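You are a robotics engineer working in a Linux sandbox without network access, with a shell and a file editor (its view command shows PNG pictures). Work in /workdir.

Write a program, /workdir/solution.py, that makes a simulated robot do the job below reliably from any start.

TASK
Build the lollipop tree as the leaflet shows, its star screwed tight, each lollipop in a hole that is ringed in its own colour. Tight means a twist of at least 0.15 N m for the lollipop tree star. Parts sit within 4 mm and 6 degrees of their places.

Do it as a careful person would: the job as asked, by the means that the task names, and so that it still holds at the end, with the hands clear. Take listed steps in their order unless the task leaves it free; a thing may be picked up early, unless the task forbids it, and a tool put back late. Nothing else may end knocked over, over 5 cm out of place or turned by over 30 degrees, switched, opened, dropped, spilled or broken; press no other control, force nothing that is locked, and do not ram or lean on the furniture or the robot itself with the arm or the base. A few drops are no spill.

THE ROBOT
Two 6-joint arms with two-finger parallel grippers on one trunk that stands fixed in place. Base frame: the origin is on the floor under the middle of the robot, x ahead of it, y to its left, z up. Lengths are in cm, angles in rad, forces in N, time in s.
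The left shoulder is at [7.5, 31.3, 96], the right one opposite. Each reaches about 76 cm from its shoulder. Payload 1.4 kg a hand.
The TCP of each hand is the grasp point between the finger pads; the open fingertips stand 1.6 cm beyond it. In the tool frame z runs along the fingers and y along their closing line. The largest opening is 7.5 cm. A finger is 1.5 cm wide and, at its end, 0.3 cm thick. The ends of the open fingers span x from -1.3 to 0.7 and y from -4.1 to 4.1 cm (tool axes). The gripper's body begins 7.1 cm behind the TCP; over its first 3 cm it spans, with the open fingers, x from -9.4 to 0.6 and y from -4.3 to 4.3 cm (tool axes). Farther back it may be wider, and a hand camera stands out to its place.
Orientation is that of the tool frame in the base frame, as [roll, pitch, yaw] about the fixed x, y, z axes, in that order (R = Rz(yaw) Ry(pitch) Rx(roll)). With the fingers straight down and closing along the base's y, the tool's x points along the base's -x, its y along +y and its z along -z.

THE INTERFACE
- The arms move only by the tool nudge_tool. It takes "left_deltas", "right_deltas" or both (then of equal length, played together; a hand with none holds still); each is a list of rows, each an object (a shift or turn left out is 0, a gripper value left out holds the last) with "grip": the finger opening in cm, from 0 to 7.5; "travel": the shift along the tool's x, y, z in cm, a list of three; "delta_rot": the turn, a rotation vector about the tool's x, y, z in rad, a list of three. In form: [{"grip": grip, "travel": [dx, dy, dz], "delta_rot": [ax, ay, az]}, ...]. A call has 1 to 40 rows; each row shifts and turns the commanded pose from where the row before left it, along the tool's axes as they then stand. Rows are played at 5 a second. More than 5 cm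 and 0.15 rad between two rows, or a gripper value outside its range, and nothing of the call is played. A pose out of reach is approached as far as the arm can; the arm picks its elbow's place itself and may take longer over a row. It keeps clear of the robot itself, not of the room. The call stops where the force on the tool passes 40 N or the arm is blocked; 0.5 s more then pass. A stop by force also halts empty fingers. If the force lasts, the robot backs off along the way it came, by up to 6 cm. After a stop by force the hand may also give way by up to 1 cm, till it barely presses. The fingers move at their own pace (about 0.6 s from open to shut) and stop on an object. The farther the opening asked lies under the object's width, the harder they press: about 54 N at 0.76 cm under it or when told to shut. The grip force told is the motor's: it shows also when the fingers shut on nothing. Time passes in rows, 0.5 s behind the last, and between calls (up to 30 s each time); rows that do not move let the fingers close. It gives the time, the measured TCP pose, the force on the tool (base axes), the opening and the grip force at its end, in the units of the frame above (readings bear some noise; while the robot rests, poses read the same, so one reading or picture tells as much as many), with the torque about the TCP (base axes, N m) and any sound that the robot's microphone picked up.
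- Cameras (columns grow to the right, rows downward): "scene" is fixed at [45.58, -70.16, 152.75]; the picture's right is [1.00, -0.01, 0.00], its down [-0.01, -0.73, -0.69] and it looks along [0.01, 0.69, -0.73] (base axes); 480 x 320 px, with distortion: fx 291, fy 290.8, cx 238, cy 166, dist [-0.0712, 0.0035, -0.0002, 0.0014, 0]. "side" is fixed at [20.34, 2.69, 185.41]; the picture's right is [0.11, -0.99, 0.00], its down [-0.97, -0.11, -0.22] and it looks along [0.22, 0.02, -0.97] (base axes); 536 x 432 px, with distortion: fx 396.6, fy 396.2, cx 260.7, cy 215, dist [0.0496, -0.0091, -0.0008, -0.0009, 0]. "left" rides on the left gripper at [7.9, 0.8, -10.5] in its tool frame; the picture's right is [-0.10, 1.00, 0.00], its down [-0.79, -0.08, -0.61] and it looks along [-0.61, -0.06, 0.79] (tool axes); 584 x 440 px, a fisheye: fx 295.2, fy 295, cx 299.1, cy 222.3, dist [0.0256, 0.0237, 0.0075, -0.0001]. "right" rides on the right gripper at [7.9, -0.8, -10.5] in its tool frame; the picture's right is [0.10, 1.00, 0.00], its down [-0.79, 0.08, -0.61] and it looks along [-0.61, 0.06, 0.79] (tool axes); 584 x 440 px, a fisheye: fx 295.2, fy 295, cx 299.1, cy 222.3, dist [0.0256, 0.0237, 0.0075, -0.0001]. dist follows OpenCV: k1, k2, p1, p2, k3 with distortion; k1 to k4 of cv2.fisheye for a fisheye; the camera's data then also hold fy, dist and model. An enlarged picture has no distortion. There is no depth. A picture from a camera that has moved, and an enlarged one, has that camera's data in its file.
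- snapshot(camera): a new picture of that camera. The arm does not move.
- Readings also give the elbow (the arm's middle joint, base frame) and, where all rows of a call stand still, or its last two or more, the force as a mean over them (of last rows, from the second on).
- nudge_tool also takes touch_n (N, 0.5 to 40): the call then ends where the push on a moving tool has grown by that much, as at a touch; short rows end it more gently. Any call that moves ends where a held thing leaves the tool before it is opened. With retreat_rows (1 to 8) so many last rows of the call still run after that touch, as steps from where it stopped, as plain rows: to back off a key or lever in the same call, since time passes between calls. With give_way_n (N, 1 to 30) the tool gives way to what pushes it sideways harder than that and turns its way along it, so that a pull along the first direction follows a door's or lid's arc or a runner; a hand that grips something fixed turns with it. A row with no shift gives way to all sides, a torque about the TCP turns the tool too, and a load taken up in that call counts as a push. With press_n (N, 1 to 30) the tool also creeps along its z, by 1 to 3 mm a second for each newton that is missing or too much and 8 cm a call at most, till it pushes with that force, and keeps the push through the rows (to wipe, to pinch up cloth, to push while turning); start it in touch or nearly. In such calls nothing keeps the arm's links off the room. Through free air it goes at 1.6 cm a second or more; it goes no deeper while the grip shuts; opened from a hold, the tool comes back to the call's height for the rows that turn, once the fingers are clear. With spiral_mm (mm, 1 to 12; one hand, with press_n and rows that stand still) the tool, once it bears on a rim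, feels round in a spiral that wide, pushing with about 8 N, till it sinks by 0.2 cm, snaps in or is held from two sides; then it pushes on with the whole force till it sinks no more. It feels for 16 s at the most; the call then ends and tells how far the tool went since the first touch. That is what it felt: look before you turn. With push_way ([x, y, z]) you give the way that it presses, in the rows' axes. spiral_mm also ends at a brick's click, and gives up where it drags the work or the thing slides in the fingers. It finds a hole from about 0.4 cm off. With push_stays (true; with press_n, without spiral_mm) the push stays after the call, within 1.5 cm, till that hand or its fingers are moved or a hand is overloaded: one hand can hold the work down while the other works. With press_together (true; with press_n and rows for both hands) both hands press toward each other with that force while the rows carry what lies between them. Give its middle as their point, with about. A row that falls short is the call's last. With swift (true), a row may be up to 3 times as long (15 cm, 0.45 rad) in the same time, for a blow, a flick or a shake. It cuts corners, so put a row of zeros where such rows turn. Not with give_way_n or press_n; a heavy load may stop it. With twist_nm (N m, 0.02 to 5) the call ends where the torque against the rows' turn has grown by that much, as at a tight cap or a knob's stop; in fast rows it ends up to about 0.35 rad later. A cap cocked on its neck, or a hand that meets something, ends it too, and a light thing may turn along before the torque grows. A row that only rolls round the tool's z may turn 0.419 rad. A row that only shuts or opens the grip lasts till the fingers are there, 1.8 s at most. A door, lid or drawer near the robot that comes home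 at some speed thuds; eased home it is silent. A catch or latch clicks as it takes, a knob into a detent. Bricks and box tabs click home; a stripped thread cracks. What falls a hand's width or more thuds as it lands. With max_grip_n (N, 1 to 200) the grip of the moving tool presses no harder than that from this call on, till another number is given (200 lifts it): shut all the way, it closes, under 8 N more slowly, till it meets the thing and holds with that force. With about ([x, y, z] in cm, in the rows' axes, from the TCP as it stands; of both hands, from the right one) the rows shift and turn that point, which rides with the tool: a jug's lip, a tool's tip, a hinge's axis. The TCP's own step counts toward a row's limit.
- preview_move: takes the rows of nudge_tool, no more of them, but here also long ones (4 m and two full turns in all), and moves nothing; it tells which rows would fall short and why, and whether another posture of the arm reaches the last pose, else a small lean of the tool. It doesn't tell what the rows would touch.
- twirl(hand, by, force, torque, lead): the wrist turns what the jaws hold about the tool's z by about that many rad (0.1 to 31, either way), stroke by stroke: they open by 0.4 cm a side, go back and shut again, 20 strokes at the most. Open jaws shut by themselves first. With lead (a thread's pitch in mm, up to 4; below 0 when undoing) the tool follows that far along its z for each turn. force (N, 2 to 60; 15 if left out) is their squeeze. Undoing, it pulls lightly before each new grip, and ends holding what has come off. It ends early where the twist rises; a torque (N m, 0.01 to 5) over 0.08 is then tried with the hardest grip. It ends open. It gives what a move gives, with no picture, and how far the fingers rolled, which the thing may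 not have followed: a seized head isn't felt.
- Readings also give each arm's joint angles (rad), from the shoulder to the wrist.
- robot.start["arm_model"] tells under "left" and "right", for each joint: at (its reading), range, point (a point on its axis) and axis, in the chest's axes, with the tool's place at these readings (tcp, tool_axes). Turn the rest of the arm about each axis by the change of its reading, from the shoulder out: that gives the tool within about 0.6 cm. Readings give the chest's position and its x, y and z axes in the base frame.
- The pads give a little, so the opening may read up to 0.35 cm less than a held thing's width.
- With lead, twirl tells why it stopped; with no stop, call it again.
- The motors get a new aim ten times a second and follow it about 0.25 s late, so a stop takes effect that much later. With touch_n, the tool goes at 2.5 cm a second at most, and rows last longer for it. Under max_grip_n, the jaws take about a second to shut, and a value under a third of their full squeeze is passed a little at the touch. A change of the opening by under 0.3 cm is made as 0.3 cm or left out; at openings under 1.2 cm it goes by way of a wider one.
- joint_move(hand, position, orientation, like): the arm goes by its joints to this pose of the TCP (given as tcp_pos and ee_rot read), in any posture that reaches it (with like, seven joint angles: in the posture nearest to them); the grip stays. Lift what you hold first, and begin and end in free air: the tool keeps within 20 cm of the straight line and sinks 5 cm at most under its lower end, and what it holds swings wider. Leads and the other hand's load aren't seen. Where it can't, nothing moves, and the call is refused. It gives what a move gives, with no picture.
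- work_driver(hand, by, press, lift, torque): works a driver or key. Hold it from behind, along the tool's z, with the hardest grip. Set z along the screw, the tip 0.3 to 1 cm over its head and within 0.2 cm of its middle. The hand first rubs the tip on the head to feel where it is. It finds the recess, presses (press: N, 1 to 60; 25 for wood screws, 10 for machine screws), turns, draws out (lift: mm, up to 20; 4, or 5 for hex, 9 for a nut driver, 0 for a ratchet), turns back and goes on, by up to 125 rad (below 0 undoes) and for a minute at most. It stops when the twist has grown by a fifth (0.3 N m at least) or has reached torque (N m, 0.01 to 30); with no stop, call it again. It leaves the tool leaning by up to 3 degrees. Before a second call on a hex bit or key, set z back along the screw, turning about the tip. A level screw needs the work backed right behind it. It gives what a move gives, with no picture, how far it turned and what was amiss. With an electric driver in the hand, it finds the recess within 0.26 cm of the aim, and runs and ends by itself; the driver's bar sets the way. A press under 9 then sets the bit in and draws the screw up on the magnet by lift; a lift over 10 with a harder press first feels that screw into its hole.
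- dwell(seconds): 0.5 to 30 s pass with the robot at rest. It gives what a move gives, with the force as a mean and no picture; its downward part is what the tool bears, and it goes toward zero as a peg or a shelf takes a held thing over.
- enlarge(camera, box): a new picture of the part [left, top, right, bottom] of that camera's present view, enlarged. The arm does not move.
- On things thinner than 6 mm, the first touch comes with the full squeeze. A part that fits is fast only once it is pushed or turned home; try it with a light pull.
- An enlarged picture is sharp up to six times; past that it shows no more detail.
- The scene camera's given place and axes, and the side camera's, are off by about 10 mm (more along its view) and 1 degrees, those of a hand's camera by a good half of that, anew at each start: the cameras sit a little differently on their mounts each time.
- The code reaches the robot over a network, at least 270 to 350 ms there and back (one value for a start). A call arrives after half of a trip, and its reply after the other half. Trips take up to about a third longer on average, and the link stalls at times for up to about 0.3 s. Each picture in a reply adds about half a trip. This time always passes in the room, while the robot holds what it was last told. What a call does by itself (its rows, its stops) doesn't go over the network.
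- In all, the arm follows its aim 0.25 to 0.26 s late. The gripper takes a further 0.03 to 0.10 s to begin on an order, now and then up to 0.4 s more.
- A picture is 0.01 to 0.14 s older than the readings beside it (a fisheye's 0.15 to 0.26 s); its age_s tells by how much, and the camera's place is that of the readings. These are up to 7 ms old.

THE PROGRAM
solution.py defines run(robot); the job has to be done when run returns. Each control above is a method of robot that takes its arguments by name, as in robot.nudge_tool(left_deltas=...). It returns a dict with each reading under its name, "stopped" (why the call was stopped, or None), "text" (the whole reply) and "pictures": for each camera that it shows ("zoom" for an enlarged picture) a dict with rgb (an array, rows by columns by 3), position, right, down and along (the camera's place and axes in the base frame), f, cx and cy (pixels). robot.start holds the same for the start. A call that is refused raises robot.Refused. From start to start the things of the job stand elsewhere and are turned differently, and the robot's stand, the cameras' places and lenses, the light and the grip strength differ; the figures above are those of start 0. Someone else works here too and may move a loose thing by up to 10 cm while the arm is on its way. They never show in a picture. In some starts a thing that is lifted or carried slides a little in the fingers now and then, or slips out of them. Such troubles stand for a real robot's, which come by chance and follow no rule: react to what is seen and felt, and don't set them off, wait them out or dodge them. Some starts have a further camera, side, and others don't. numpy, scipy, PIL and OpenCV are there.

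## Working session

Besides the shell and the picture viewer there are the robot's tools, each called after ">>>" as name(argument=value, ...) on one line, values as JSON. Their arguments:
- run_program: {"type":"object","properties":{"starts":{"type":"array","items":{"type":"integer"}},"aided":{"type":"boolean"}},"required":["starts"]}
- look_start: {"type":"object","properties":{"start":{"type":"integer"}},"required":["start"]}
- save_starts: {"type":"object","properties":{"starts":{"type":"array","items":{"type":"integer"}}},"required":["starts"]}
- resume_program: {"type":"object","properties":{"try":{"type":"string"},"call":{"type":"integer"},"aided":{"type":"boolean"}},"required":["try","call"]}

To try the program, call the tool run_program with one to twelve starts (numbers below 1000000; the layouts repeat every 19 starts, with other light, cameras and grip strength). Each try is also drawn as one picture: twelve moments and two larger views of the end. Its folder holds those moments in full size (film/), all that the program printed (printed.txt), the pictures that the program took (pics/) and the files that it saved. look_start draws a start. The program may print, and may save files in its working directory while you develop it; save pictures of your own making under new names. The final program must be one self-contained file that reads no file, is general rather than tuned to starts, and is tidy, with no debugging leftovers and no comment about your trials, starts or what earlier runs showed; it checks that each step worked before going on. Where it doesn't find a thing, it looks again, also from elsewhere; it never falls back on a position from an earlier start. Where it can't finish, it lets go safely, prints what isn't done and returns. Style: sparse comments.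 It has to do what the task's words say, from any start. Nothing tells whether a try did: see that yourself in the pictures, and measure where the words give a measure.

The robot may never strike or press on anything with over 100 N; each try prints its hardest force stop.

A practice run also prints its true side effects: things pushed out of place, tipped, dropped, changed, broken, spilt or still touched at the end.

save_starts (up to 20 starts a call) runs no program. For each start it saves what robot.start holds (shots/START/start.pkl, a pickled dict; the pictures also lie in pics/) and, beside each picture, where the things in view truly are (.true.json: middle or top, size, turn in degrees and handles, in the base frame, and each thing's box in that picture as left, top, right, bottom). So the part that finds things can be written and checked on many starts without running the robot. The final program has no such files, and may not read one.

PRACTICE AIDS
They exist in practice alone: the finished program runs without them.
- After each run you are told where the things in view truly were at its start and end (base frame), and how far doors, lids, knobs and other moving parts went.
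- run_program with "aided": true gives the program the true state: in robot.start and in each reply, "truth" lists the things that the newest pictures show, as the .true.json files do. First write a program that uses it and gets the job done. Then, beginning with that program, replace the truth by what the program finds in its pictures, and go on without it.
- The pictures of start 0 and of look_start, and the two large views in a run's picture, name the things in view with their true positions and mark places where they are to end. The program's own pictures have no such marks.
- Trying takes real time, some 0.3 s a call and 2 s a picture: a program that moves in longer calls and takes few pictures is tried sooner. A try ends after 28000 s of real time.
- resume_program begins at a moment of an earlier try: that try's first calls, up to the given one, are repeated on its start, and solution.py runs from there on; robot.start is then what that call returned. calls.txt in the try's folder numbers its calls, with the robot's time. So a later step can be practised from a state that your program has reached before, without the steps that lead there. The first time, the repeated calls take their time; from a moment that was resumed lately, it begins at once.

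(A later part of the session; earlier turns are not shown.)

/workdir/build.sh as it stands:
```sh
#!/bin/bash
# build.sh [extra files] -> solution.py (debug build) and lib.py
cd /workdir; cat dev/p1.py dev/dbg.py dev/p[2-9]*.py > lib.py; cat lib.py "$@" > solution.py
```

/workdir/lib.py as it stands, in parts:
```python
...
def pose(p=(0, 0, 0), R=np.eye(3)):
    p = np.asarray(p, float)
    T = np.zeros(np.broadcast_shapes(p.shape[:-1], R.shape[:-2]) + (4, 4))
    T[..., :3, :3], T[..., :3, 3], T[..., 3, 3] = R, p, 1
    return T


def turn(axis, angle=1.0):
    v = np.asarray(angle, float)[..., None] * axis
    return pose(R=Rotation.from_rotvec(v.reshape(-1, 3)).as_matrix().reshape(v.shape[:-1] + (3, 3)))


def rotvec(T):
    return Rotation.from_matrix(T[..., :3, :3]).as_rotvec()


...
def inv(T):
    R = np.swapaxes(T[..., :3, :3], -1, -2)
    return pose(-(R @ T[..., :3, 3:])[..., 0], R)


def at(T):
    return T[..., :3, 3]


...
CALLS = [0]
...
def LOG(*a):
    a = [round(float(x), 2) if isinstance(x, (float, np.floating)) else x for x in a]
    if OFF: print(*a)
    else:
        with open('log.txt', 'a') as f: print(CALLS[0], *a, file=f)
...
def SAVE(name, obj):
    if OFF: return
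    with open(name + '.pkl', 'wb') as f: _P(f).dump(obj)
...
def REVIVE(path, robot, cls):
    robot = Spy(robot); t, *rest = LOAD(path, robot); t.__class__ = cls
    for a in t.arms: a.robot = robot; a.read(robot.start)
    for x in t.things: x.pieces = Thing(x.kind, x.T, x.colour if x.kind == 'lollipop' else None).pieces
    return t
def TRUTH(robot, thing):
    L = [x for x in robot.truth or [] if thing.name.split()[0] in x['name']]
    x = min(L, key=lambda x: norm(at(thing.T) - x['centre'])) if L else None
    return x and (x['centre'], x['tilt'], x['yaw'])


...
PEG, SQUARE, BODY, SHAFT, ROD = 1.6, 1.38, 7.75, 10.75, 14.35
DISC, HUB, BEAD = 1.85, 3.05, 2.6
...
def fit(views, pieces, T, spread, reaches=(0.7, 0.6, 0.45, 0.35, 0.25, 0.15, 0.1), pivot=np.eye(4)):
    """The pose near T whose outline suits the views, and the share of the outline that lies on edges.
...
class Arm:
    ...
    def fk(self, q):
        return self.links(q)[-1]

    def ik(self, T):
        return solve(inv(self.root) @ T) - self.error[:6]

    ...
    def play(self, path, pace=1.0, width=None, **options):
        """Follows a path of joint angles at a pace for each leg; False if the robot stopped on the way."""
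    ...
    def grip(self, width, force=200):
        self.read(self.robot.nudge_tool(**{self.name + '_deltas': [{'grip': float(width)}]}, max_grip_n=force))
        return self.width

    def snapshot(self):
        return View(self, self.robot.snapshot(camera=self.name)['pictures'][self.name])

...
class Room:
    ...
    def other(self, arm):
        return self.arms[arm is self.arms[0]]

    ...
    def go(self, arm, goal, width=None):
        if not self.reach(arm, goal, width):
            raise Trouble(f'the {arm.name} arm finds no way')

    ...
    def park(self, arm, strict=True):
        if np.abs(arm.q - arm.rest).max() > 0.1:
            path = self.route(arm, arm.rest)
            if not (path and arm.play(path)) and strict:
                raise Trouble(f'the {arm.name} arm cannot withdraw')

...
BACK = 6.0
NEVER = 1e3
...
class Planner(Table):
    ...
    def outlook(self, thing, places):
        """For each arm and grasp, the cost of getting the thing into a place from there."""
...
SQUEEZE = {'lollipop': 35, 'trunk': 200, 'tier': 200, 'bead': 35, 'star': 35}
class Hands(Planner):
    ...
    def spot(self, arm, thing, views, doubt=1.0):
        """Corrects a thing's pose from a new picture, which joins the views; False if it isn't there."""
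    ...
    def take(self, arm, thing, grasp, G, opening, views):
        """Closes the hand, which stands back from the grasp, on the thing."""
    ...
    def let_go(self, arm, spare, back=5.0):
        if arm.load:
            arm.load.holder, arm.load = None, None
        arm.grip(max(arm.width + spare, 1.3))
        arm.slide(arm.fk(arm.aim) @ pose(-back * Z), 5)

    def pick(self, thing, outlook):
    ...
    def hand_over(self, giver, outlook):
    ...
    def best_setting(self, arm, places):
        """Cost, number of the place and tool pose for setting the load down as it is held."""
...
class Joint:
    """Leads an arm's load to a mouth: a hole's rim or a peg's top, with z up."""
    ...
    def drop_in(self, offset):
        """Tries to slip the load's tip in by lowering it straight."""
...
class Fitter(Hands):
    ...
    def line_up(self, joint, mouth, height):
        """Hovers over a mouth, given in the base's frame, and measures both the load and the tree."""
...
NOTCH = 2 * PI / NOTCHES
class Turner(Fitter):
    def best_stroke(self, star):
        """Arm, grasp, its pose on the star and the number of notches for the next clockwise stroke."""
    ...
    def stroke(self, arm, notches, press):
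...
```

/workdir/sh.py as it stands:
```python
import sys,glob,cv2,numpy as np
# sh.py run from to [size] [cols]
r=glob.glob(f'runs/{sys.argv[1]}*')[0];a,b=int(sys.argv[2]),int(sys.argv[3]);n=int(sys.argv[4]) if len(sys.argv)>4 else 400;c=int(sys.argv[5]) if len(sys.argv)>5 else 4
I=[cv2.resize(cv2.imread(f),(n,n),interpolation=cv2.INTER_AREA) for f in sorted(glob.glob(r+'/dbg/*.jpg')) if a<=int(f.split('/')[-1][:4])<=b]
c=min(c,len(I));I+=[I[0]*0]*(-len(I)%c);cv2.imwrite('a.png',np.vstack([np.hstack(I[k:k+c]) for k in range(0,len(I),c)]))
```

```bash
cd /workdir; cat runs/025_start4/log.txt; python sh.py 025 0 100 330 5
```

```text
2    spot star [ 0.33  0.36 -0.63] [-0.34 -1.52 -8.8 ] q 0.18
2 STROKE 0 left 4 star [-0.3  -0.5  13.68] gap [ 0.01 -0.    0.38] 0.07 ([48.5, 2.0, 83.6], 0, -90.0) 338.0
4    spot star [-0.27 -0.32  0.7 ] [ 0.06 -0.31  0.1 ] q 0.24
4 missed
6    spot star [ 0.34  0.37 -0.58] [ 0.33 -1.45 -6.56] q 0.21
6 STROKE 1 left 4 star [-0.3  -0.5  13.68] gap [0.01 0.   0.4 ] 0.07 ([48.5, 2.0, 83.6], 0, -90.0) 344.1
8    spot star [-0.24 -0.29  0.68] [ 0.11 -0.43  0.11] q 0.21
8 missed
10    spot star [ 0.37  0.34 -0.58] [-0.11 -1.81 -6.71] q 0.21
10 STROKE 2 left 4 star [-0.3  -0.5  13.68] gap [ 0.01 -0.    0.4 ] 0.09 ([48.5, 2.0, 83.6], 0, -90.0) 349.9
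12    spot star [-0.2  -0.28  0.67] [ 0.26 -0.67 -0.2 ] q 0.23
12 missed
14    spot star [ 0.41  0.35 -0.51] [ 0.1  -1.65 -7.09] q 0.22
14 STROKE 3 left 4 star [-0.3  -0.5  13.68] gap [0.01 0.   0.41] 0.07 ([48.5, 2.0, 83.6], 0, -90.0) 355.5
16    spot star [-0.3  -0.32  0.67] [ 0.07 -0.43  0.39] q 0.2
16 missed
18    spot star [-0.23  0.15 -0.61] [ 0.3  -0.91 -0.43] q 0.2
18 STROKE 4 left 4 star [-0.3  -0.5  13.68] gap [0.01 0.   0.4 ] 0.09 ([48.5, 2.0, 83.6], 0, -90.0) 361.2
20    spot star [-0.28 -0.31  0.67] [ 0.06 -0.38  0.29] q 0.23
20 missed
22    spot star [ 0.38  0.33 -0.54] [ 0.02 -1.89 -7.6 ] q 0.22
22 STROKE 5 left 4 star [-0.3  -0.5  13.68] gap [ 0.01 -0.    0.42] 0.05 ([48.5, 2.0, 83.6], 0, -90.0) 367.3
24    spot star [-0.27 -0.3   0.67] [ 0.1  -0.47  0.15] q 0.22
24 missed
26    spot star [ 0.33  0.34 -0.56] [ 0.21 -1.96 -7.46] q 0.19
26 STROKE 6 left 4 star [-0.3  -0.5  13.68] gap [ 0.01 -0.    0.4 ] 0.07 ([48.5, 2.0, 83.6], 0, -90.0) 373.2
28    spot star [-0.55 -0.28  0.22] [-0.32  1.05 -0.3 ] q 0.2
28 missed
30    spot star [ 0.34  0.33 -0.62] [ 0.01 -2.05 -6.97] q 0.19
30 STROKE 7 left 4 star [-0.3  -0.5  13.68] gap [0.01 0.   0.41] 0.05 ([48.5, 2.0, 83.6], 0, -90.0) 379.2
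32    spot star [-0.32 -0.33  0.69] [ 0.09 -0.47  0.23] q 0.24
32 missed
34    spot star [ 0.34  0.38 -0.57] [ 0.41 -1.84 -6.83] q 0.19
34 STROKE 8 left 4 star [-0.3  -0.5  13.68] gap [0.01 0.   0.37] 0.07 ([48.5, 2.0, 83.6], 0, -90.0) 385.3
36    spot star [-0.57 -0.28  0.23] [-0.28  1.01 -0.36] q 0.21
36 missed
38    spot star [-0.26  0.17 -0.63] [ 0.61 -1.13 -0.1 ] q 0.19
38 STROKE 9 left 4 star [-0.3  -0.5  13.68] gap [0.01 0.   0.4 ] 0.07 ([48.5, 2.0, 83.6], 0, -90.0) 391.4
40    spot star [-0.2  -0.27  0.68] [ 0.24 -0.64 -0.27] q 0.2
40 missed
42    spot star [ 0.37  0.36 -0.55] [ 0.27 -1.92 -7.34] q 0.21
42 STROKE 10 left 4 star [-0.3  -0.5  13.68] gap [ 0.01 -0.    0.38] 0.05 ([48.5, 2.0, 83.6], 0, -90.0) 397.4
44    spot star [-0.03 -0.01  0.02] [ 0.28 -0.63 -0.44] q 0.19
44 missed
46    spot star [-0.27  0.17 -0.64] [ 0.43 -1.09 -0.04] q 0.2
46 STROKE 11 left 4 star [-0.3  -0.5  13.68] gap [0.01 0.   0.39] 0.07 ([48.5, 2.0, 83.6], 0, -90.0) 403.1
48    spot star [-0.28 -0.32  0.69] [ 0.13 -0.51  0.27] q 0.2
48 missed
50    spot star [0.67 0.01 0.55] [ 1.89 -5.89 -0.51] q 0.22
50 STROKE 12 left 4 star [-0.3  -0.5  13.68] gap [0.01 0.   0.39] 0.07 ([48.5, 2.0, 83.6], 0, -90.0) 408.8
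52    spot star [-0.02  0.01 -0.03] [ 0.15 -0.48  0.05] q 0.21
52 missed
54    spot star [ 0.34  0.37 -0.62] [ 0.11 -1.82 -7.3 ] q 0.19
54 STROKE 13 left 4 star [-0.3  -0.5  13.68] gap [ 0.01 -0.    0.4 ] 0.09 ([48.5, 2.0, 83.6], 0, -90.0) 414.4
56    spot star [-0.23 -0.28  0.67] [ 0.23 -0.63 -0.22] q 0.22
56 missed
57    spot star [-0.43 -0.33  0.44] [-0.62  1.19 -0.89] q 0.26
57 ([48.5, 2.0, 83.6], 0, -90.0)
```

View /workdir/a.png

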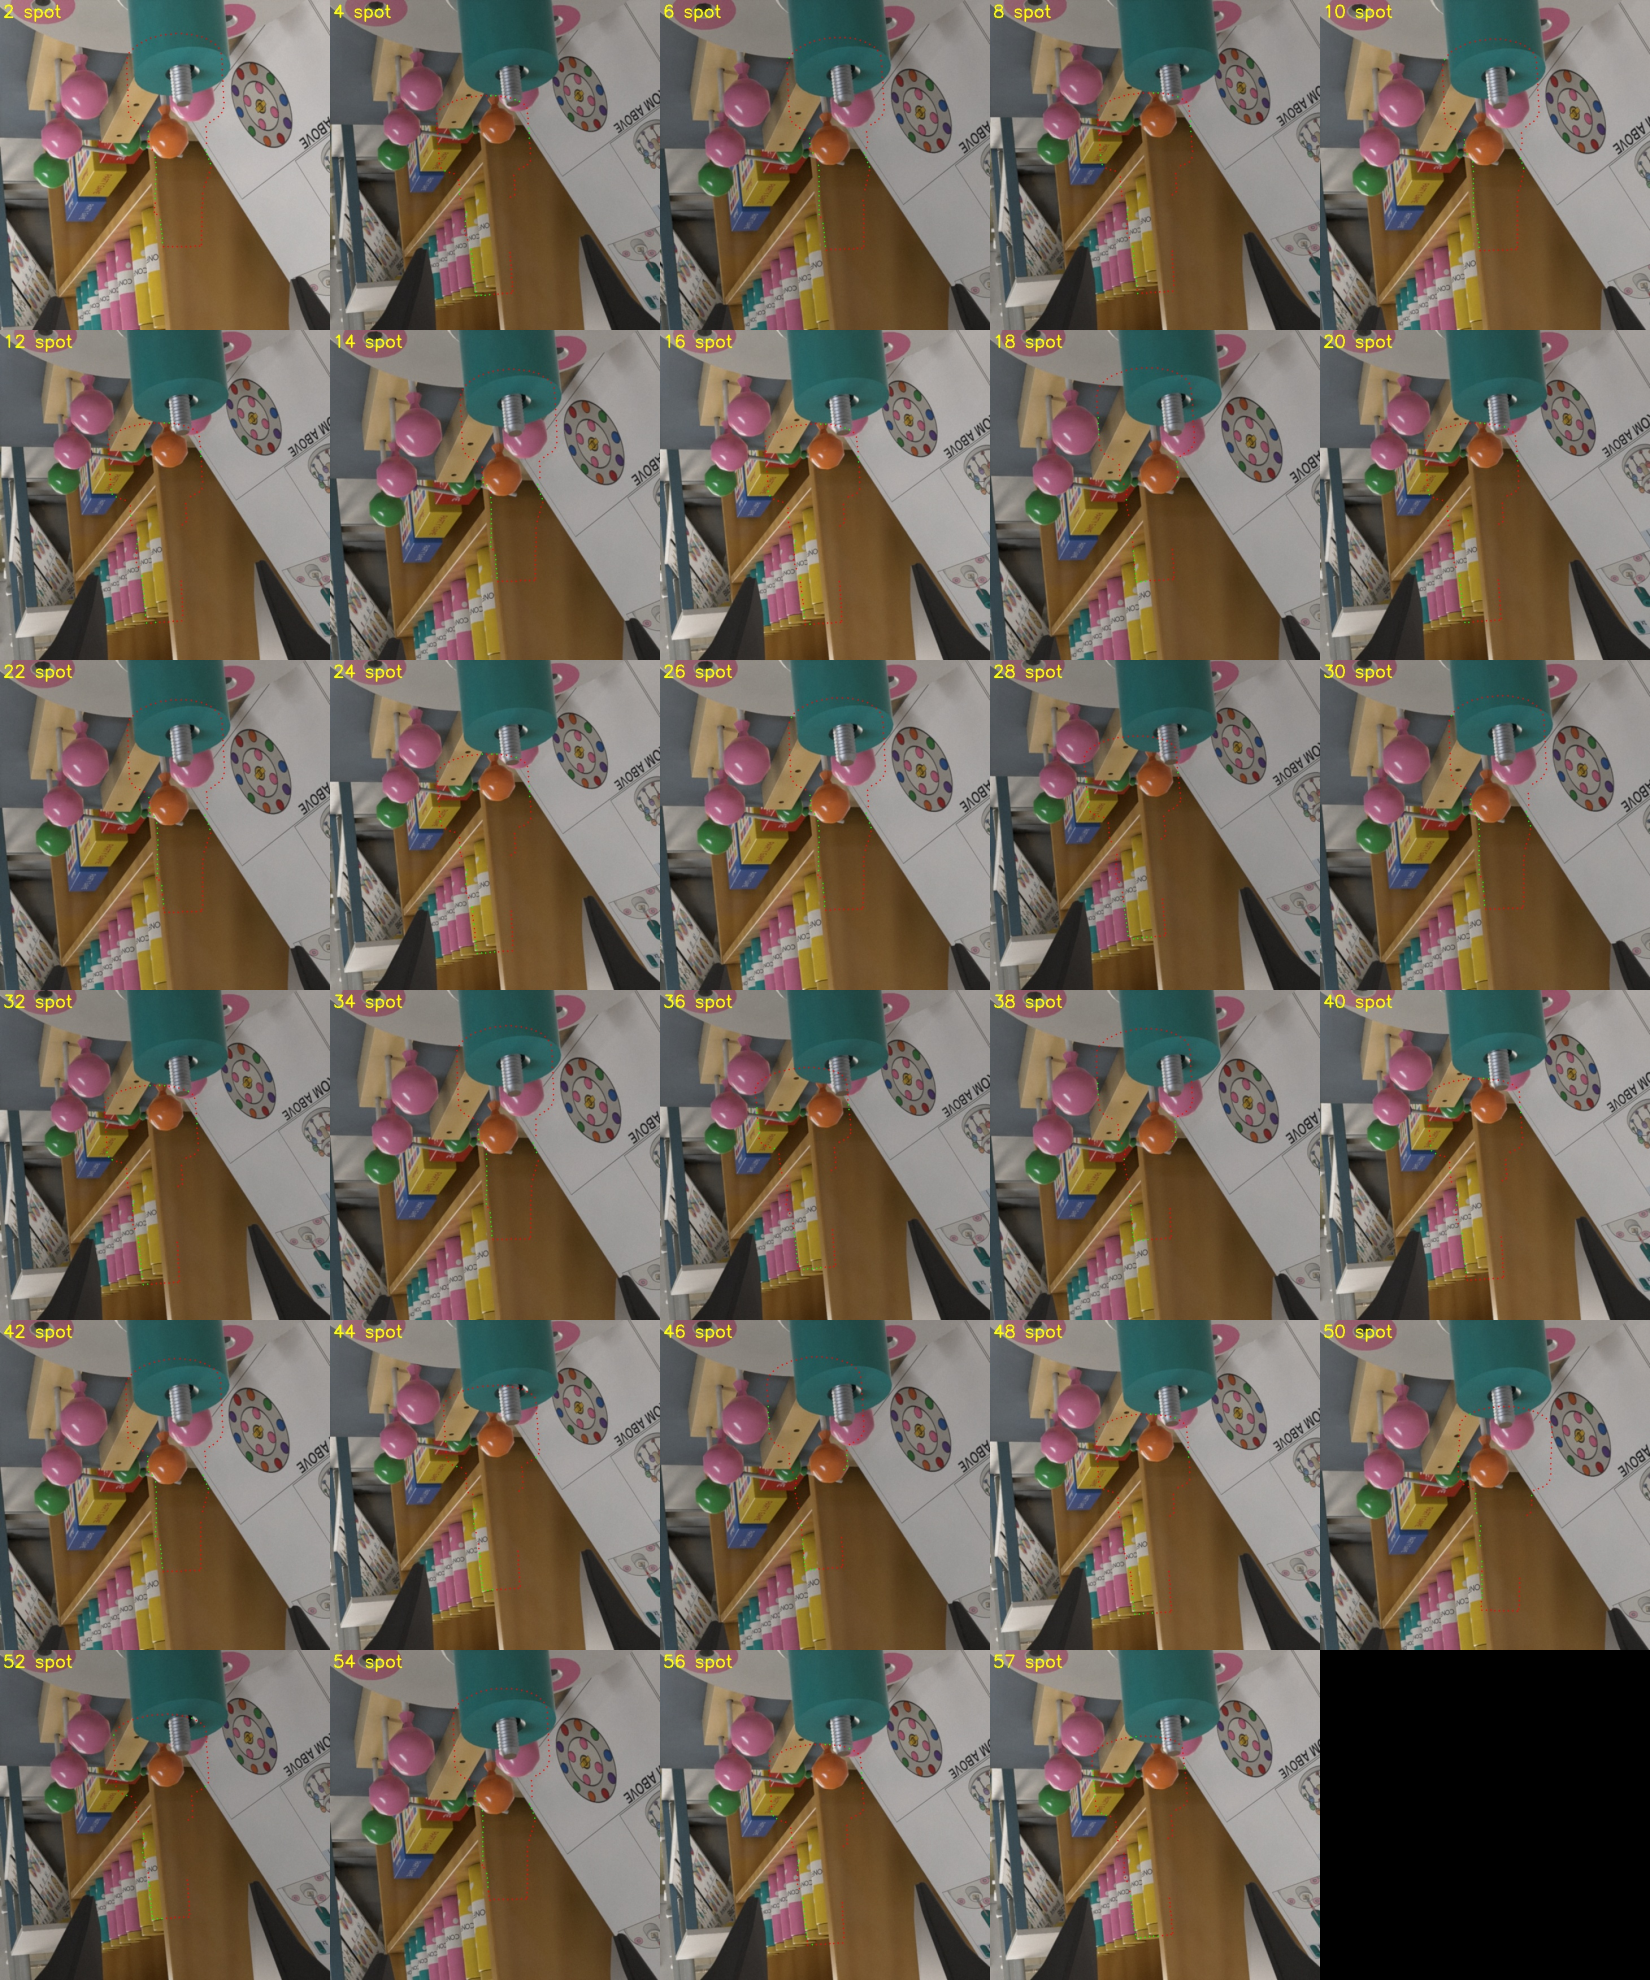

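```bash
cd /workdir; ls runs/025_start4/film | head -20; sed -n '146,152p;186,192p' runs/025_start4/calls.txt; sed -n '146,152p;186,192p' runs/024_start4/calls.txt; python - <<'E'
from PIL import Image
im=Image.open('/workdir/runs/025_start4/film.png');print(im.size);im.thumbnail((1100,1100));im.save('/workdir/a.png')
E
```

```text
00_263s.png
01_278s.png
02_293s.png
03_293s.png
04_311s.png
05_329s.png
06_347s.png
07_367s.png
08_388s.png
09_388s.png
10_409s.png
11_419s.png
146 260.6 s nudge_tool
147 262.7 s nudge_tool
148 263.1 s enlarge
149 268.5 s nudge_tool
150 271.0 s nudge_tool
151 271.3 s enlarge
152 273.3 s nudge_tool
186 331.3 s enlarge
187 332.9 s nudge_tool
188 334.8 s nudge_tool
189 335.1 s enlarge
190 338.0 s nudge_tool
191 338.3 s enlarge
192 341.0 s nudge_tool
146 260.6 s nudge_tool
147 262.7 s nudge_tool
148 263.1 s enlarge
149 268.5 s nudge_tool
150 271.0 s nudge_tool
151 271.3 s enlarge
152 273.3 s nudge_tool
186 331.1 s enlarge
187 332.7 s nudge_tool
188 334.6 s nudge_tool
189 334.9 s enlarge
(1280, 1000)
```

View /workdir/a.png

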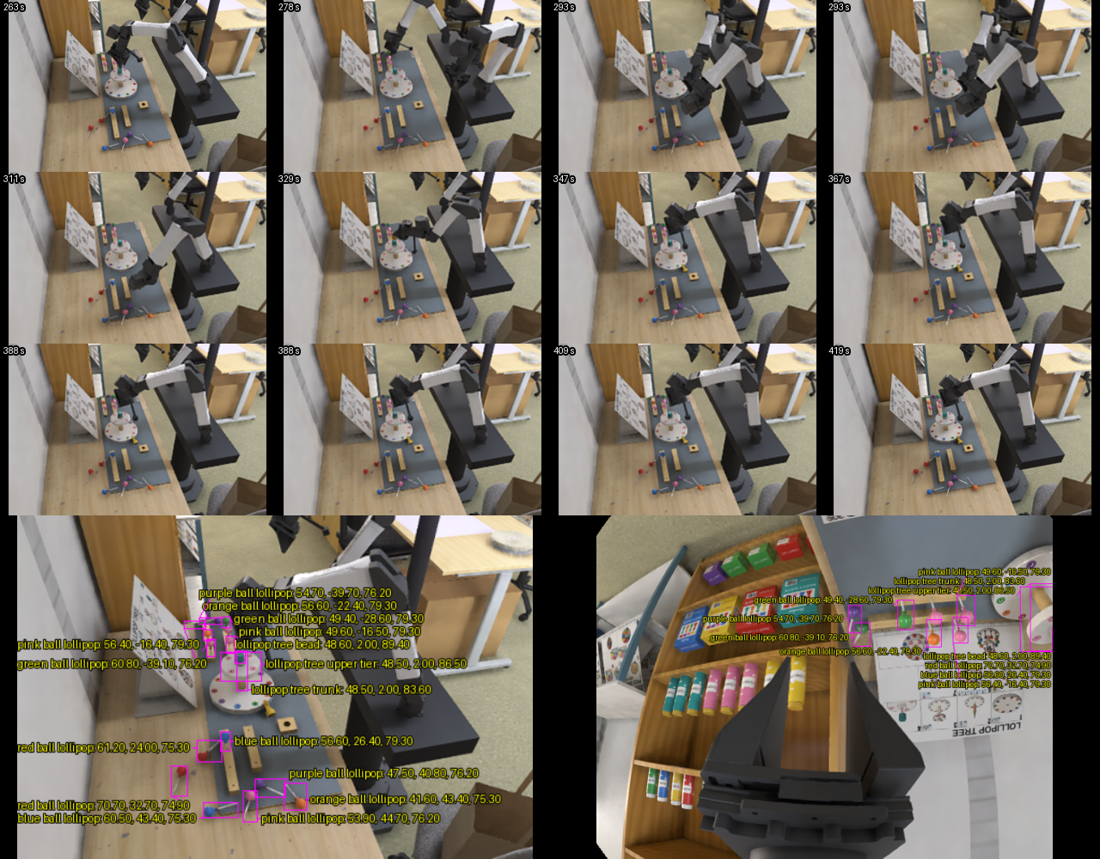

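```bash
cd /workdir; cat > dev/e6.py <<'E'
def run(robot):
    t=REVIVE(f'/workdir/runs/021_start4/at72.pkl',robot,Turner);x=t.things[3];mouth=ROD*Z;bead=t.things[2];trunk=t.things[0]
    P=[t.base@pose(mouth)];o=t.outlook(x,P)
    t.pick(x,o)
    for k in range(3):
        c,_,T=t.best_setting(x.holder,P);LOG('setting',c,o[x.holder].min())
        if c<8 and x.holder.grasp.finish<NEVER:break
        t.hand_over(x.holder,o)
    a=x.holder;t.park(t.other(a));t.go(a,a.ik(pose(2.2*Z)@T))
    j=Joint(a,t.base@pose(mouth));t.line_up(j,mouth,.9);j.drop_in(0*Z)
    t.stroke(a,10,0);t.let_go(a,1.8)
    for k in range(14):
        a,g,G,n=t.best_stroke(x);t.park(t.other(a))
        t.go(a,a.ik(x.T@G@pose(-BACK*Z)),5.0);views=[]
        if not t.spot(a,x,views,2): return
        B,q=fit(views,bead.pieces,x.T@pose(-(BEAD+.2)*Z),[.1,.1,.3,.02,.02,1e-3])
        LOG('STROKE',k,a.name,n,'star',at(inv(t.base)@x.T),'gap',at(inv(B)@x.T)-BEAD*Z,q,TRUTH(a.robot,trunk),a.robot.clock)
        if not t.take(a,x,g,G,3.2,views): LOG('missed');continue
        SAVE(f'at{CALLS[0]}',(t,))
        tight=t.stroke(a,n,.3)
        t.let_go(a,1.8)
        if tight: break
    t.spot(a,x,[]);LOG(TRUTH(a.robot,trunk))
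E
./build.sh dev/e6.py
```

```text
(no output)
```

>>> resume_program(try="021_start4", call=148, aided=true)

```text
start 4: the program ran to its end; ended at 774 s after 298 calls; force stops 0; side effects: none; picture: runs/026_start4/film.png
truly, at the start (base frame, cm): lollipop tree trunk middle [38.0, 20.0, 83.0], turned -90.0 degrees; lollipop tree upper tier middle [36.7, 30.1, 76.4], turned 99.0 degrees; lollipop tree bead middle [38.0, -16.0, 76.2], turned -90.0 degrees; red ball lollipop middle [70.7, 32.7, 74.9], turned 162.0 degrees; orange ball lollipop middle [56.6, -22.4, 79.3], turned -90.0 degrees; green ball lollipop middle [49.4, -28.6, 79.3], turned -90.0 degrees; blue ball lollipop middle [60.5, 43.4, 75.3], turned 99.0 degrees; purple ball lollipop middle [54.7, -39.7, 76.2], turned -109.0 degrees; red ball lollipop middle [61.2, 24.0, 75.3], turned 131.0 degrees; orange ball lollipop middle [41.6, 43.4, 75.3], turned -160.0 degrees; green ball lollipop middle [60.8, -39.1, 76.2], turned -118.0 degrees; blue ball lollipop middle [56.6, 26.4, 79.3], turned -90.0 degrees; purple ball lollipop middle [47.5, 40.8, 76.2], turned 49.0 degrees; pink ball lollipop middle [49.6, -16.5, 79.3], turned -90.0 degrees; pink ball lollipop middle [53.9, 44.7, 76.2], turned -24.0 degrees; pink ball lollipop middle [56.4, -16.4, 79.3], turned -90.0 degrees
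truly, at the end (base frame, cm): lollipop tree trunk middle [48.5, 2.0, 83.6], turned -94.0 degrees; lollipop tree upper tier middle [48.5, 2.0, 86.5], turned 175.0 degrees; lollipop tree bead middle [48.5, 2.1, 89.4], turned -93.0 degrees; red ball lollipop middle [70.7, 32.7, 74.9], turned 162.0 degrees; orange ball lollipop middle [56.7, -22.3, 79.3], turned -89.0 degrees; green ball lollipop middle [49.3, -28.7, 79.3], turned -89.0 degrees; blue ball lollipop middle [60.5, 43.4, 75.3], turned 99.0 degrees; purple ball lollipop middle [54.7, -39.7, 76.2], turned -109.0 degrees; red ball lollipop middle [61.2, 24.0, 75.3], turned 131.0 degrees; orange ball lollipop middle [41.6, 43.4, 75.3], turned -160.0 degrees; green ball lollipop middle [60.8, -39.1, 76.2], turned -118.0 degrees; blue ball lollipop middle [56.7, 26.3, 79.3], turned -89.0 degrees; purple ball lollipop middle [47.5, 40.8, 76.2], turned 49.0 degrees; pink ball lollipop middle [49.6, -16.5, 79.3], turned -90.0 degrees; pink ball lollipop middle [53.9, 44.7, 76.2], turned -24.0 degrees; pink ball lollipop middle [56.3, -16.3, 79.3], turned -90.0 degrees
```

```bash
cd /workdir; grep -v -e 'spot' -e ' take ' runs/026_start4/log.txt | cut -c1-170
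```

```text
0 pick star 11.11 right hub [ 45.6  -36.74  76.85] axis in tool [-0.71  0.    0.71] 3.55
9    width 2.52 2.75 31.7
11    hold star [ 0.51 -0.03  0.39] [-0.65  0.04  0.76] moved [-0.02 -0.04 -0.01] 4.7 q 0.64
11 setting 1004.02 0.58
11 hand over star to left plate axis in tool [-0.87  0.   -0.5 ] [42.22 13.34 88.08]
21    width 1.16 1.12 33.5
24    hold star [ 3.26 -0.    2.47] [-0.88 -0.   -0.48] moved [ 0.07  0.05 -0.03] 1.22 q 0.73
25 setting 0.49 0.49
27       to [0.  0.  0.9] tip [ 0.05 -0.04  1.19] tilt [-0.06  0.45 -0.  ] F [ 1.7 -1.4  2.9]
28    hold star [ 3.21 -0.    2.58] [-0.87 -0.   -0.49] moved [-0.05  0.    0.11] 0.84 q 0.71
28    tree [-0.09 -0.11  0.04] [-0.12 -0.51  0.01] q 0.71
29       to [0.  0.  0.4] tip [-0.02 -0.02  0.31] tilt [ 0.3   0.03 -0.05] F [-3.1  6.8 -2.1]
30       to [ 0.   0.  -0.8] tip [ 0.05 -0.   -0.6 ] tilt [ 0.09 -0.23  0.15] F [0.1 0.  1.2]
31       turn 15.0 at [-0.16 -0.29 13.82] [  0.26  -0.65 -14.67] w 1.16 M [0.05 0.13 0.08] F [ 0.8 -1.1  0.8] 
32       turn 30.0 at [-0.08 -0.22 13.83] [  0.17  -0.57 -29.57] w 1.16 M [0.06 0.16 0.05] F [ 1.6 -2.9  1.5] 
33       turn 45.0 at [-0.05 -0.26 13.79] [  0.16  -0.48 -44.3 ] w 1.16 M [0.06 0.1  0.01] F [-0.5  0.4  1. ] 
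34       turn 60.0 at [-0.03 -0.28 13.81] [ -0.01  -0.63 -59.52] w 1.16 M [0.1  0.21 0.08] F [-0.3 -0.6  0.2] 
35       turn 75.0 at [-0.07 -0.25 13.8 ] [ -0.01  -0.41 -74.23] w 1.16 M [-0.01 -0.08  0.06] F [-1.9  0.5  0.4] 
39 STROKE 0 left 7 star [ 0.11 -0.05 13.8 ] gap [-0.01 -0.1   0.2 ] 0.49 ([48.5, 2.0, 83.6], 0, -93.0) 332.3
44    width 1.17 1.12 33.0
45       turn 15.0 at [ 0.08 -0.02 13.81] [  0.45  -0.35 -14.39] w 1.17 M [0.19 0.06 0.11] F [ 0.2 -0.1  2.3] 
46       turn 30.0 at [ 0.16  0.01 13.82] [  0.69  -0.11 -29.41] w 1.16 M [0.25 0.08 0.1 ] F [ 5.3 -2.6  2.7] 
47       turn 45.0 at [ 0.14  0.02 13.76] [  0.66  -0.05 -44.62] w 1.16 M [ 0.1  -0.11  0.12] F [-6.9  1.5  0.2] 
48       turn 52.5 at [ 0.17 -0.   13.74] [  0.87   0.51 -52.29] w 1.16 M [ 0.1  -0.11  0.08] F [-12.6   2.5  -0.7] 
53 STROKE 1 right 15 star [ 0.    0.09 13.86] gap [ 0.01 -0.08  0.25] 0.51 ([48.5, 2.0, 83.6], 0, -94.0) 358.6
63    width 1.16 1.12 32.0
64       turn 15.0 at [ 0.05  0.16 13.84] [  0.14   0.61 -14.71] w 1.16 M [-0.07  0.03  0.12] F [-1.5 -1.6  0.8] 
65       turn 30.0 at [ 0.08  0.15 13.86] [  0.17   0.63 -29.69] w 1.16 M [-0.15  0.1   0.07] F [3.2 1.5 2.5] 
66       turn 45.0 at [ 0.15  0.16 13.8 ] [  0.29   0.59 -44.47] w 1.16 M [-0.13  0.14  0.12] F [0.2 0.  2.7] 
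67       turn 60.0 at [ 0.13  0.18 13.79] [  0.13   0.79 -59.7 ] w 1.16 M [ 0.02 -0.06  0.08] F [-2.5 -2.   0.6] 
68       turn 75.0 at [ 0.07  0.25 13.82] [  0.21   0.97 -74.21] w 1.16 M [ 0.06 -0.07  0.06] F [-1.4 -0.1 -0.3] 
69       turn 90.0 at [ 0.09  0.21 13.79] [  0.1    0.87 -89.79] w 1.16 M [0.11 0.   0.11] F [-1.6 -2.9  0.2] 
70       turn 105.0 at [ 0.17  0.02 13.83] [  -0.13    0.86 -105.08] w 1.16 M [-0.07 -0.01 -0.02] F [2.6 6.  0.7] 
71       turn 112.5 at [ 0.16  0.07 13.83] [   0.05    0.69 -112.69] w 1.16 M [-0.02  0.02  0.02] F [3.4 5.7 2. ] 
76 STROKE 2 left 9 star [ 0.18  0.02 13.74] gap [0.01 0.09 0.21] 0.47 ([48.5, 2.0, 83.6], 0, -94.0) 396.5
83    width 1.17 1.12 33.1
84       turn 15.0 at [ 0.14 -0.04 13.7 ] [ -0.25   0.21 -14.81] w 1.17 M [0.06 0.12 0.09] F [-5.3  3.4 -0.5] 
85       turn 30.0 at [ 0.25  0.11 13.71] [ -0.4    0.2  -29.66] w 1.17 M [ 0.09 -0.09  0.1 ] F [-5.   1.2  0.6] 
86       turn 45.0 at [ 0.26  0.08 13.67] [ -0.66  -0.   -44.58] w 1.17 M [ 0.1  -0.04  0.05] F [-6.1  2.1  0.2] 
87       turn 60.0 at [ 0.3   0.13 13.67] [ -0.53   0.1  -59.83] w 1.17 M [ 0.17 -0.1   0.11] F [-10.1   2.6   0.6] 
88       turn 67.5 at [ 0.27  0.09 13.72] [ -0.99  -0.1  -67.3 ] w 1.17 M [ 0.11 -0.06  0.07] F [ 4.2 -2.3  1.8] 
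93 STROKE 3 right 15 star [ 0.01  0.11 13.82] gap [-0.01  0.06  0.22] 0.52 ([48.5, 2.0, 83.6], 0, -94.0) 426.5
101    width 1.16 1.12 32.8
102       turn 15.0 at [ 0.09  0.11 13.77] [ -0.15  -0.37 -14.55] w 1.16 M [-0.16  0.06  0.14] F [-2.7 -2.8  1.1] 
103       turn 30.0 at [ 0.2  0.1 13.8] [ -0.19  -0.56 -29.59] w 1.16 M [-0.13  0.15  0.09] F [6.1 1.9 1.2] 
104       turn 45.0 at [ 0.22  0.12 13.77] [ -0.24  -0.56 -44.38] w 1.16 M [-0.1   0.12  0.07] F [0.8 0.7 2.5] 
105       turn 60.0 at [ 0.14  0.12 13.73] [ -0.19  -0.86 -59.61] w 1.16 M [ 0.   -0.03  0.1 ] F [-0.2  0.5  1.3] 
106       turn 75.0 at [ 0.12  0.2  13.68] [ -0.21  -0.72 -74.43] w 1.16 M [0.02 0.1  0.12] F [-1.2 -1.3  2.1] 
107       turn 90.0 at [ 0.1   0.14 13.74] [  0.    -0.83 -89.53] w 1.16 M [ 0.15 -0.02  0.08] F [2.4 1.  0.1] 
108       turn 105.0 at [ 0.13  0.11 13.71] [   0.18   -0.6  -104.83] w 1.16 M [0.08 0.03 0.08] F [-4.8 -9.3 -0.9] 
109       turn 112.5 at [ 0.15  0.07 13.74] [   0.03   -0.48 -112.43] w 1.16 M [ 0.05 -0.03  0.02] F [ 0.3 -2.4 -0.4] 
114 STROKE 4 left 9 star [ 0.16 -0.04 13.73] gap [-0.01 -0.07  0.19] 0.47 ([48.5, 2.0, 83.6], 0, -94.0) 461.8
121    width 1.16 1.12 32.1
122       turn 15.0 at [ 0.21  0.09 13.69] [  0.09  -0.01 -14.99] w 1.16 M [0.04 0.02 0.07] F [-0.6  0.5  0.2] 
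123       turn 30.0 at [ 0.23  0.14 13.68] [  0.3   -0.25 -29.77] w 1.16 M [ 0.1  -0.04  0.12] F [-5.7  1.5 -0.5] 
124       turn 45.0 at [ 0.28  0.15 13.66] [  0.45  -0.12 -44.73] w 1.16 M [ 0.12 -0.11  0.11] F [-10.    2.6   0.1] 
125       turn 60.0 at [ 0.26  0.16 13.67] [  0.57  -0.16 -59.93] w 1.16 M [ 0.1  -0.11  0.08] F [-7.8  1.6 -0.1] 
126       turn 67.5 at [ 0.28  0.13 13.73] [  0.67  -0.08 -67.44] w 1.16 M [0.1  0.07 0.04] F [ 6.8 -2.2  2.5] 
131 STROKE 5 right 15 star [ 0.01  0.09 13.76] gap [ 0.01 -0.06  0.2 ] 0.47 ([48.5, 2.0, 83.6], 0, -94.0) 491.7
138    width 1.16 1.12 32.2
139       turn 15.0 at [ 0.12  0.18 13.77] [  0.14   0.67 -14.55] w 1.16 M [-0.12  0.06  0.08] F [1.9 0.3 1. ] 
140       turn 30.0 at [ 0.12  0.21 13.75] [  0.34   0.49 -29.44] w 1.16 M [-0.13  0.08  0.07] F [ 1.6 -0.7  1.6] 
141       turn 45.0 at [ 0.14  0.25 13.73] [  0.43   0.66 -44.52] w 1.16 M [ 0.03 -0.09  0.15] F [-3.3 -3.   0.2] 
142       turn 60.0 at [ 0.18  0.17 13.71] [  0.24   0.86 -59.43] w 1.16 M [ 0.08 -0.2   0.12] F [-3.4 -4.1 -0.7] 
143       turn 75.0 at [ 0.13  0.14 13.71] [  0.32   1.07 -74.46] w 1.16 M [ 0.02 -0.03  0.14] F [-5.3 -5.5 -0.5] 
144       turn 90.0 at [ 0.15  0.19 13.71] [  0.1    0.73 -89.6 ] w 1.16 M [ 0.05 -0.08  0.13] F [-4.6 -8.  -1. ] 
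145       turn 105.0 at [ 0.14  0.11 13.72] [   0.03    0.87 -104.83] w 1.16 M [ 0.02 -0.08  0.09] F [-2.9 -6.   0.5] 
146       turn 112.5 at [ 0.14  0.12 13.77] [   0.15    0.71 -112.31] w 1.16 M [ 0.1   0.14 -0.02] F [3.7 8.6 3.1] 
151 STROKE 6 left 9 star [ 0.11 -0.05 13.68] gap [0.01 0.05 0.2 ] 0.45 ([48.5, 2.0, 83.6], 0, -94.0) 525.2
158    width 1.17 1.12 33.2
159       turn 15.0 at [ 0.19 -0.03 13.66] [ -0.05   0.46 -14.78] w 1.17 M [0.07 0.05 0.07] F [ 0.5 -0.8  2.6] 
160       turn 30.0 at [ 0.22  0.02 13.68] [ -0.3    0.24 -29.66] w 1.17 M [0.11 0.03 0.12] F [ 1.7 -0.9  1.8] 
161       turn 45.0 at [ 0.19  0.09 13.66] [ -0.33   0.31 -44.86] w 1.17 M [ 0.13 -0.01  0.09] F [-6.1  1.9 -0.6] 
162       turn 60.0 at [ 0.24  0.07 13.64] [ -0.36   0.   -59.64] w 1.17 M [ 0.07 -0.08  0.06] F [-4.8  1.7  0.5] 
163       turn 67.5 at [ 0.15  0.05 13.64] [ -0.68   0.06 -67.42] w 1.17 M [ 0.14 -0.07  0.04] F [-6.8  1.8  0.2] 
168 STROKE 7 right 15 star [ 0.02  0.06 13.73] gap [-0.01  0.03  0.19] 0.51 ([48.5, 2.0, 83.6], 0, -94.0) 555.0
177    width 1.16 1.12 32.4
178       turn 15.0 at [ 0.04  0.12 13.67] [  0.05  -0.51 -14.46] w 1.16 M [-0.15  0.05  0.11] F [-2.5 -1.8  1.4] 
179       turn 30.0 at [ 0.04  0.19 13.69] [ -0.17  -0.67 -29.44] w 1.16 M [-0.15  0.14  0.09] F [6.2 2.7 2.6] 
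180       turn 45.0 at [ 0.08  0.2  13.69] [ -0.21  -0.74 -44.23] w 1.16 M [-0.02  0.17  0.14] F [4.  2.5 2.1] 
181       turn 60.0 at [ 0.1   0.14 13.64] [ -0.12  -0.98 -59.56] w 1.16 M [-0.13  0.08  0.08] F [-0.6 -1.   1.4] 
182       turn 75.0 at [ 0.03  0.28 13.62] [ -0.08  -1.07 -74.36] w 1.16 M [0.02 0.11 0.12] F [-5.3 -5.8 -0.5] 
183       turn 90.0 at [ 0.2   0.09 13.69] [  0.16  -0.98 -89.43] w 1.16 M [ 0.01 -0.01 -0.02] F [3.5 4.5 0.6] 
184       turn 105.0 at [ 0.11  0.24 13.65] [   0.34   -0.83 -104.91] w 1.16 M [ 0.07 -0.02  0.12] F [-5.1 -9.8 -1.4] 
185       turn 112.5 at [ 0.11  0.19 13.62] [   0.44   -0.83 -112.14] w 1.16 M [0.06 0.05 0.11] F [ -6.3 -11.8  -2. ] 
190 STROKE 8 left 9 star [ 0.15 -0.02 13.58] gap [-0.01 -0.06  0.2 ] 0.53 ([48.5, 2.0, 83.6], 0, -94.0) 591.1
196    width 1.16 1.12 33.3
197       turn 15.0 at [ 0.2   0.07 13.57] [  0.15  -0.12 -14.89] w 1.16 M [ 0.   -0.02  0.07] F [-2.   0.2  0.6] 
198       turn 30.0 at [ 0.2   0.14 13.58] [  0.3   -0.3  -29.97] w 1.16 M [0.08 0.01 0.08] F [-3.6  1.1  0.3] 
199       turn 45.0 at [ 0.28  0.17 13.56] [  0.35   0.03 -44.8 ] w 1.16 M [ 0.07 -0.07  0.08] F [-6.9  1.3  1.3] 
200       turn 60.0 at [ 0.24  0.17 13.57] [  0.69  -0.29 -59.65] w 1.16 M [ 0.16 -0.03  0.07] F [-4.4  1.7 -0.4] 
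201       turn 67.5 at [ 0.22  0.03 13.53] [  0.59   0.12 -67.55] w 1.16 M [ 0.06 -0.05  0.08] F [-10.3   2.4  -0.9] 
206 STROKE 9 right 15 star [ 0.03  0.06 13.67] gap [-0.01 -0.03  0.73] 0.51 ([48.5, 2.0, 83.6], 0, -94.0) 619.9
215    width 1.17 1.12 33.0
216       turn 15.0 at [ 0.11  0.12 13.69] [ -0.     0.63 -14.37] w 1.16 M [-0.17  0.1   0.04] F [1.8 0.3 2.2] 
217       turn 30.0 at [ 0.09  0.22 13.72] [  0.25   0.69 -29.13] w 1.16 M [-0.1   0.14  0.11] F [6.6 3.4 0.8] 
218       turn 45.0 at [ 0.14  0.22 13.7 ] [  0.26   0.81 -44.06] w 1.16 M [-0.17  0.21  0.11] F [5.2 2.8 1.4] 
219       turn 60.0 at [ 0.22  0.13 13.67] [  0.37   0.9  -59.18] w 1.16 M [-0.01 -0.07  0.11] F [-0.7 -0.3  1.2] 
220       turn 75.0 at [ 0.17  0.23 13.69] [  0.24   0.97 -74.17] w 1.16 M [ 0.05 -0.13  0.14] F [ 2.2  0.7 -0.3] 
221       turn 90.0 at [ 0.19  0.2  13.65] [ -0.03   1.08 -89.5 ] w 1.16 M [ 0.05 -0.03  0.12] F [-4.  -7.4 -0.7] 
222       turn 105.0 at [ 0.26  0.08 13.65] [  -0.24    0.89 -104.72] w 1.16 M [-0.01 -0.07  0.08] F [-1.9 -5.3  1. ] 
223       turn 112.5 at [ 0.19  0.13 13.66] [   0.07    0.83 -112.14] w 1.16 M [0.05 0.06 0.06] F [ -5.9 -12.5  -1.9] 
228 STROKE 10 left 9 star [ 0.16 -0.02 13.51] gap [0.01 0.03 0.2 ] 0.48 ([48.5, 2.0, 83.6], 0, -94.0) 655.9
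236    width 1.17 1.12 33.0
237       turn 15.0 at [ 0.19  0.   13.5 ] [ -0.03   0.16 -14.96] w 1.16 M [0.07 0.02 0.13] F [ 3.  -2.7  1.5] 
238       turn 30.0 at [ 0.12 -0.01 13.49] [ -0.12   0.35 -29.82] w 1.16 M [0.16 0.14 0.05] F [ 2.9 -1.8  1.8] 
239       turn 45.0 at [ 0.12 -0.05 13.48] [ -0.22   0.1  -44.86] w 1.16 M [0.05 0.05 0.02] F [ 3.7 -1.6  1.2] 
240       turn 60.0 at [ 0.12  0.12 13.44] [ -0.5    0.27 -59.79] w 1.16 M [ 0.12 -0.01  0.07] F [-4.1  1.7 -1.1] 
241       turn 67.5 at [ 0.16  0.09 13.42] [ -0.53  -0.08 -67.34] w 1.16 M [ 0.04 -0.05  0.11] F [-8.9  1.8 -0.7] 
246 STROKE 11 right 15 star [ 0.    0.07 13.61] gap [ 0.01 -0.    0.72] 0.54 ([48.5, 2.0, 83.6], 0, -94.0) 686.8
253    width 1.16 1.12 32.2
254       turn 15.0 at [ 0.13 -0.04 13.69] [ -0.19  -0.78 -14.24] w 1.16 M [-0.21  0.08  0.1 ] F [6.3 2.2 1.9] 
255       turn 30.0 at [ 0.12  0.01 13.67] [ -0.21  -0.92 -29.21] w 1.16 M [-0.17  0.16  0.13] F [6.8 3.2 2.7] 
256       turn 45.0 at [ 0.13  0.12 13.67] [ -0.13  -0.99 -43.92] w 1.16 M [-0.14  0.2   0.1 ] F [4.2 2.8 2.2] 
257       turn 60.0 at [ 0.13  0.11 13.61] [  0.    -1.05 -58.9 ] w 1.16 M [ 0.05 -0.08  0.07] F [-1.7 -1.8  0.5] 
258       turn 75.0 at [ 0.19  0.08 13.63] [  0.05  -1.05 -73.96] w 1.16 M [ 0.14 -0.15  0.11] F [0.8 0.3 0.3] 
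259       turn 90.0 at [ 0.15  0.11 13.64] [  0.11  -1.14 -89.05] w 1.16 M [ 0.05 -0.02  0.07] F [-0.1  1.4  0.7] 
260       turn 105.0 at [ 0.21  0.06 13.59] [   0.51   -1.02 -104.34] w 1.16 M [ 0.   -0.09  0.13] F [-5.9 -8.8 -1.1] 
261       turn 112.5 at [ 0.17  0.04 13.63] [   0.66   -1.08 -111.97] w 1.16 M [0.07 0.   0.04] F [-2.3 -5.   0.7] 
266 STROKE 12 left 9 star [ 0.11 -0.01 13.47] gap [-0.01 -0.04  0.2 ] 0.45 ([48.5, 2.0, 83.6], 0, -94.0) 720.3
272    width 1.17 1.12 33.1
273       turn 15.0 at [ 0.21  0.01 13.48] [  0.2   -0.35 -14.82] w 1.17 M [0.06 0.06 0.1 ] F [ 3.5 -2.9  1.9] 
274       turn 30.0 at [ 0.2   0.1  13.43] [  0.36  -0.32 -29.63] w 1.17 M [ 0.05 -0.08  0.11] F [-5.5  0.9  0.4] 
275       turn 45.0 at [ 0.23  0.1  13.46] [  0.54  -0.31 -44.56] w 1.17 M [0.21 0.04 0.1 ] F [0.4 0.4 0.8] 
276       turn 60.0 at [ 0.2   0.12 13.42] [  0.72  -0.15 -60.01] w 1.17 M [ 0.2  -0.13  0.05] F [-11.8   2.6  -0.3] 
277       turn 67.5 at [ 0.24  0.12 13.41] [  0.77  -0.08 -67.4 ] w 1.17 M [ 0.15 -0.1   0.12] F [-11.7   1.6  -0.2] 
282 STROKE 13 right 15 star [ 0.01  0.12 13.58] gap [-0.01 -0.02  0.73] 0.55 ([48.5, 2.0, 83.6], 0, -94.0) 749.3
287    width 1.16 1.12 32.4
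288       turn 15.0 at [ 0.07  0.2  13.57] [ -0.01   0.48 -14.47] w 1.16 M [-0.14  0.11  0.12] F [2.9 0.5 1.6] 
289       turn 30.0 at [ 0.1   0.26 13.56] [  0.24   0.5  -29.24] w 1.16 M [-0.18  0.09  0.09] F [ 1.3 -0.2  1.4] 
290       turn 45.0 at [ 0.1   0.25 13.54] [  0.32   0.69 -44.38] w 1.16 M [-0.15  0.1   0.11] F [1.8 0.9 1.5] 
291       turn 60.0 at [ 0.06  0.29 13.59] [  0.35   1.   -59.3 ] w 1.16 M [ 0.12 -0.23  0.1 ] F [-1.1 -3.2  0.2] 
292       turn 75.0 at [ 0.11  0.22 13.5 ] [  0.2    1.07 -74.52] w 1.16 M [ 0.   -0.13  0.12] F [-2.3 -3.   0.6] 
293       turn 90.0 at [ 0.14  0.21 13.54] [  0.01   1.17 -89.41] w 1.16 M [ 0.05 -0.02  0.07] F [-2.5 -4.3  0.9] 
294       turn 105.0 at [ 0.13  0.19 13.54] [  -0.08    1.17 -104.56] w 1.16 M [ 0.01 -0.03  0.09] F [-3.3 -6.4 -0.3] 
295       turn 112.5 at [ 0.13  0.19 13.52] [   0.09    1.05 -112.25] w 1.16 M [ 0.   -0.01  0.1 ] F [-3.5 -7.8 -0.2] 
298 ([48.5, 2.0, 83.6], 0, -94.0)
```

```bash
cd /workdir; cat > dev/e7.py <<'E'
def run(robot):
    t=REVIVE(f'/workdir/runs/026_start4/at287.pkl',robot,Turner);x=t.things[3];trunk=t.things[0]
    a=x.holder;n=15;SQUEEZE['star']=15;a.grip(0,15);LOG(a.width)
    for k in range(9):
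        start,bias=x.T,pose(at(a.fk(a.aim))-at(a.T)-.2*Z);out=[];tight=0
        for j in range(1,2*n+1):
            a.play([a.ik(bias@start@turn(Z,-j*NOTCH/2)@a.hold)],.2)
            out.append(f'{j*3.75:.0f}:{np.degrees(rotvec(inv(start)@x.T))[2]+j*3.75:.1f},{a.width:.2f},{a.torque[2]:.2f},{a.robot.last[a.name+"_finger_force"]:.0f}')
            if a.torque[2]>.22 or a.width>1.25:
                a.snapshot();LOG(out[-1],TRUTH(a.robot,trunk),a.robot.last['text'][-200:] if 0 else '')
            if a.width>1.6 or a.torque[2]>.6: tight=1;break
        LOG(*out[::1 if tight else 5])
        t.let_go(a,1.8)
        if tight: break
        a,g,G,n=t.best_stroke(x);t.park(t.other(a))
        t.go(a,a.ik(x.T@G@pose(-BACK*Z)),5.0);views=[]
        if not t.spot(a,x,views,2): return
        LOG('STROKE',k,a.name,n,'star',at(inv(t.base)@x.T),TRUTH(a.robot,trunk),a.robot.clock)
        if not t.take(a,x,g,G,3.2,views): LOG('missed');return
        SAVE(f'at{CALLS[0]}',(t,))
    t.spot(a,x,[]);LOG(TRUTH(a.robot,trunk))
E
./build.sh dev/e7.py
```

```text
(no output)
```

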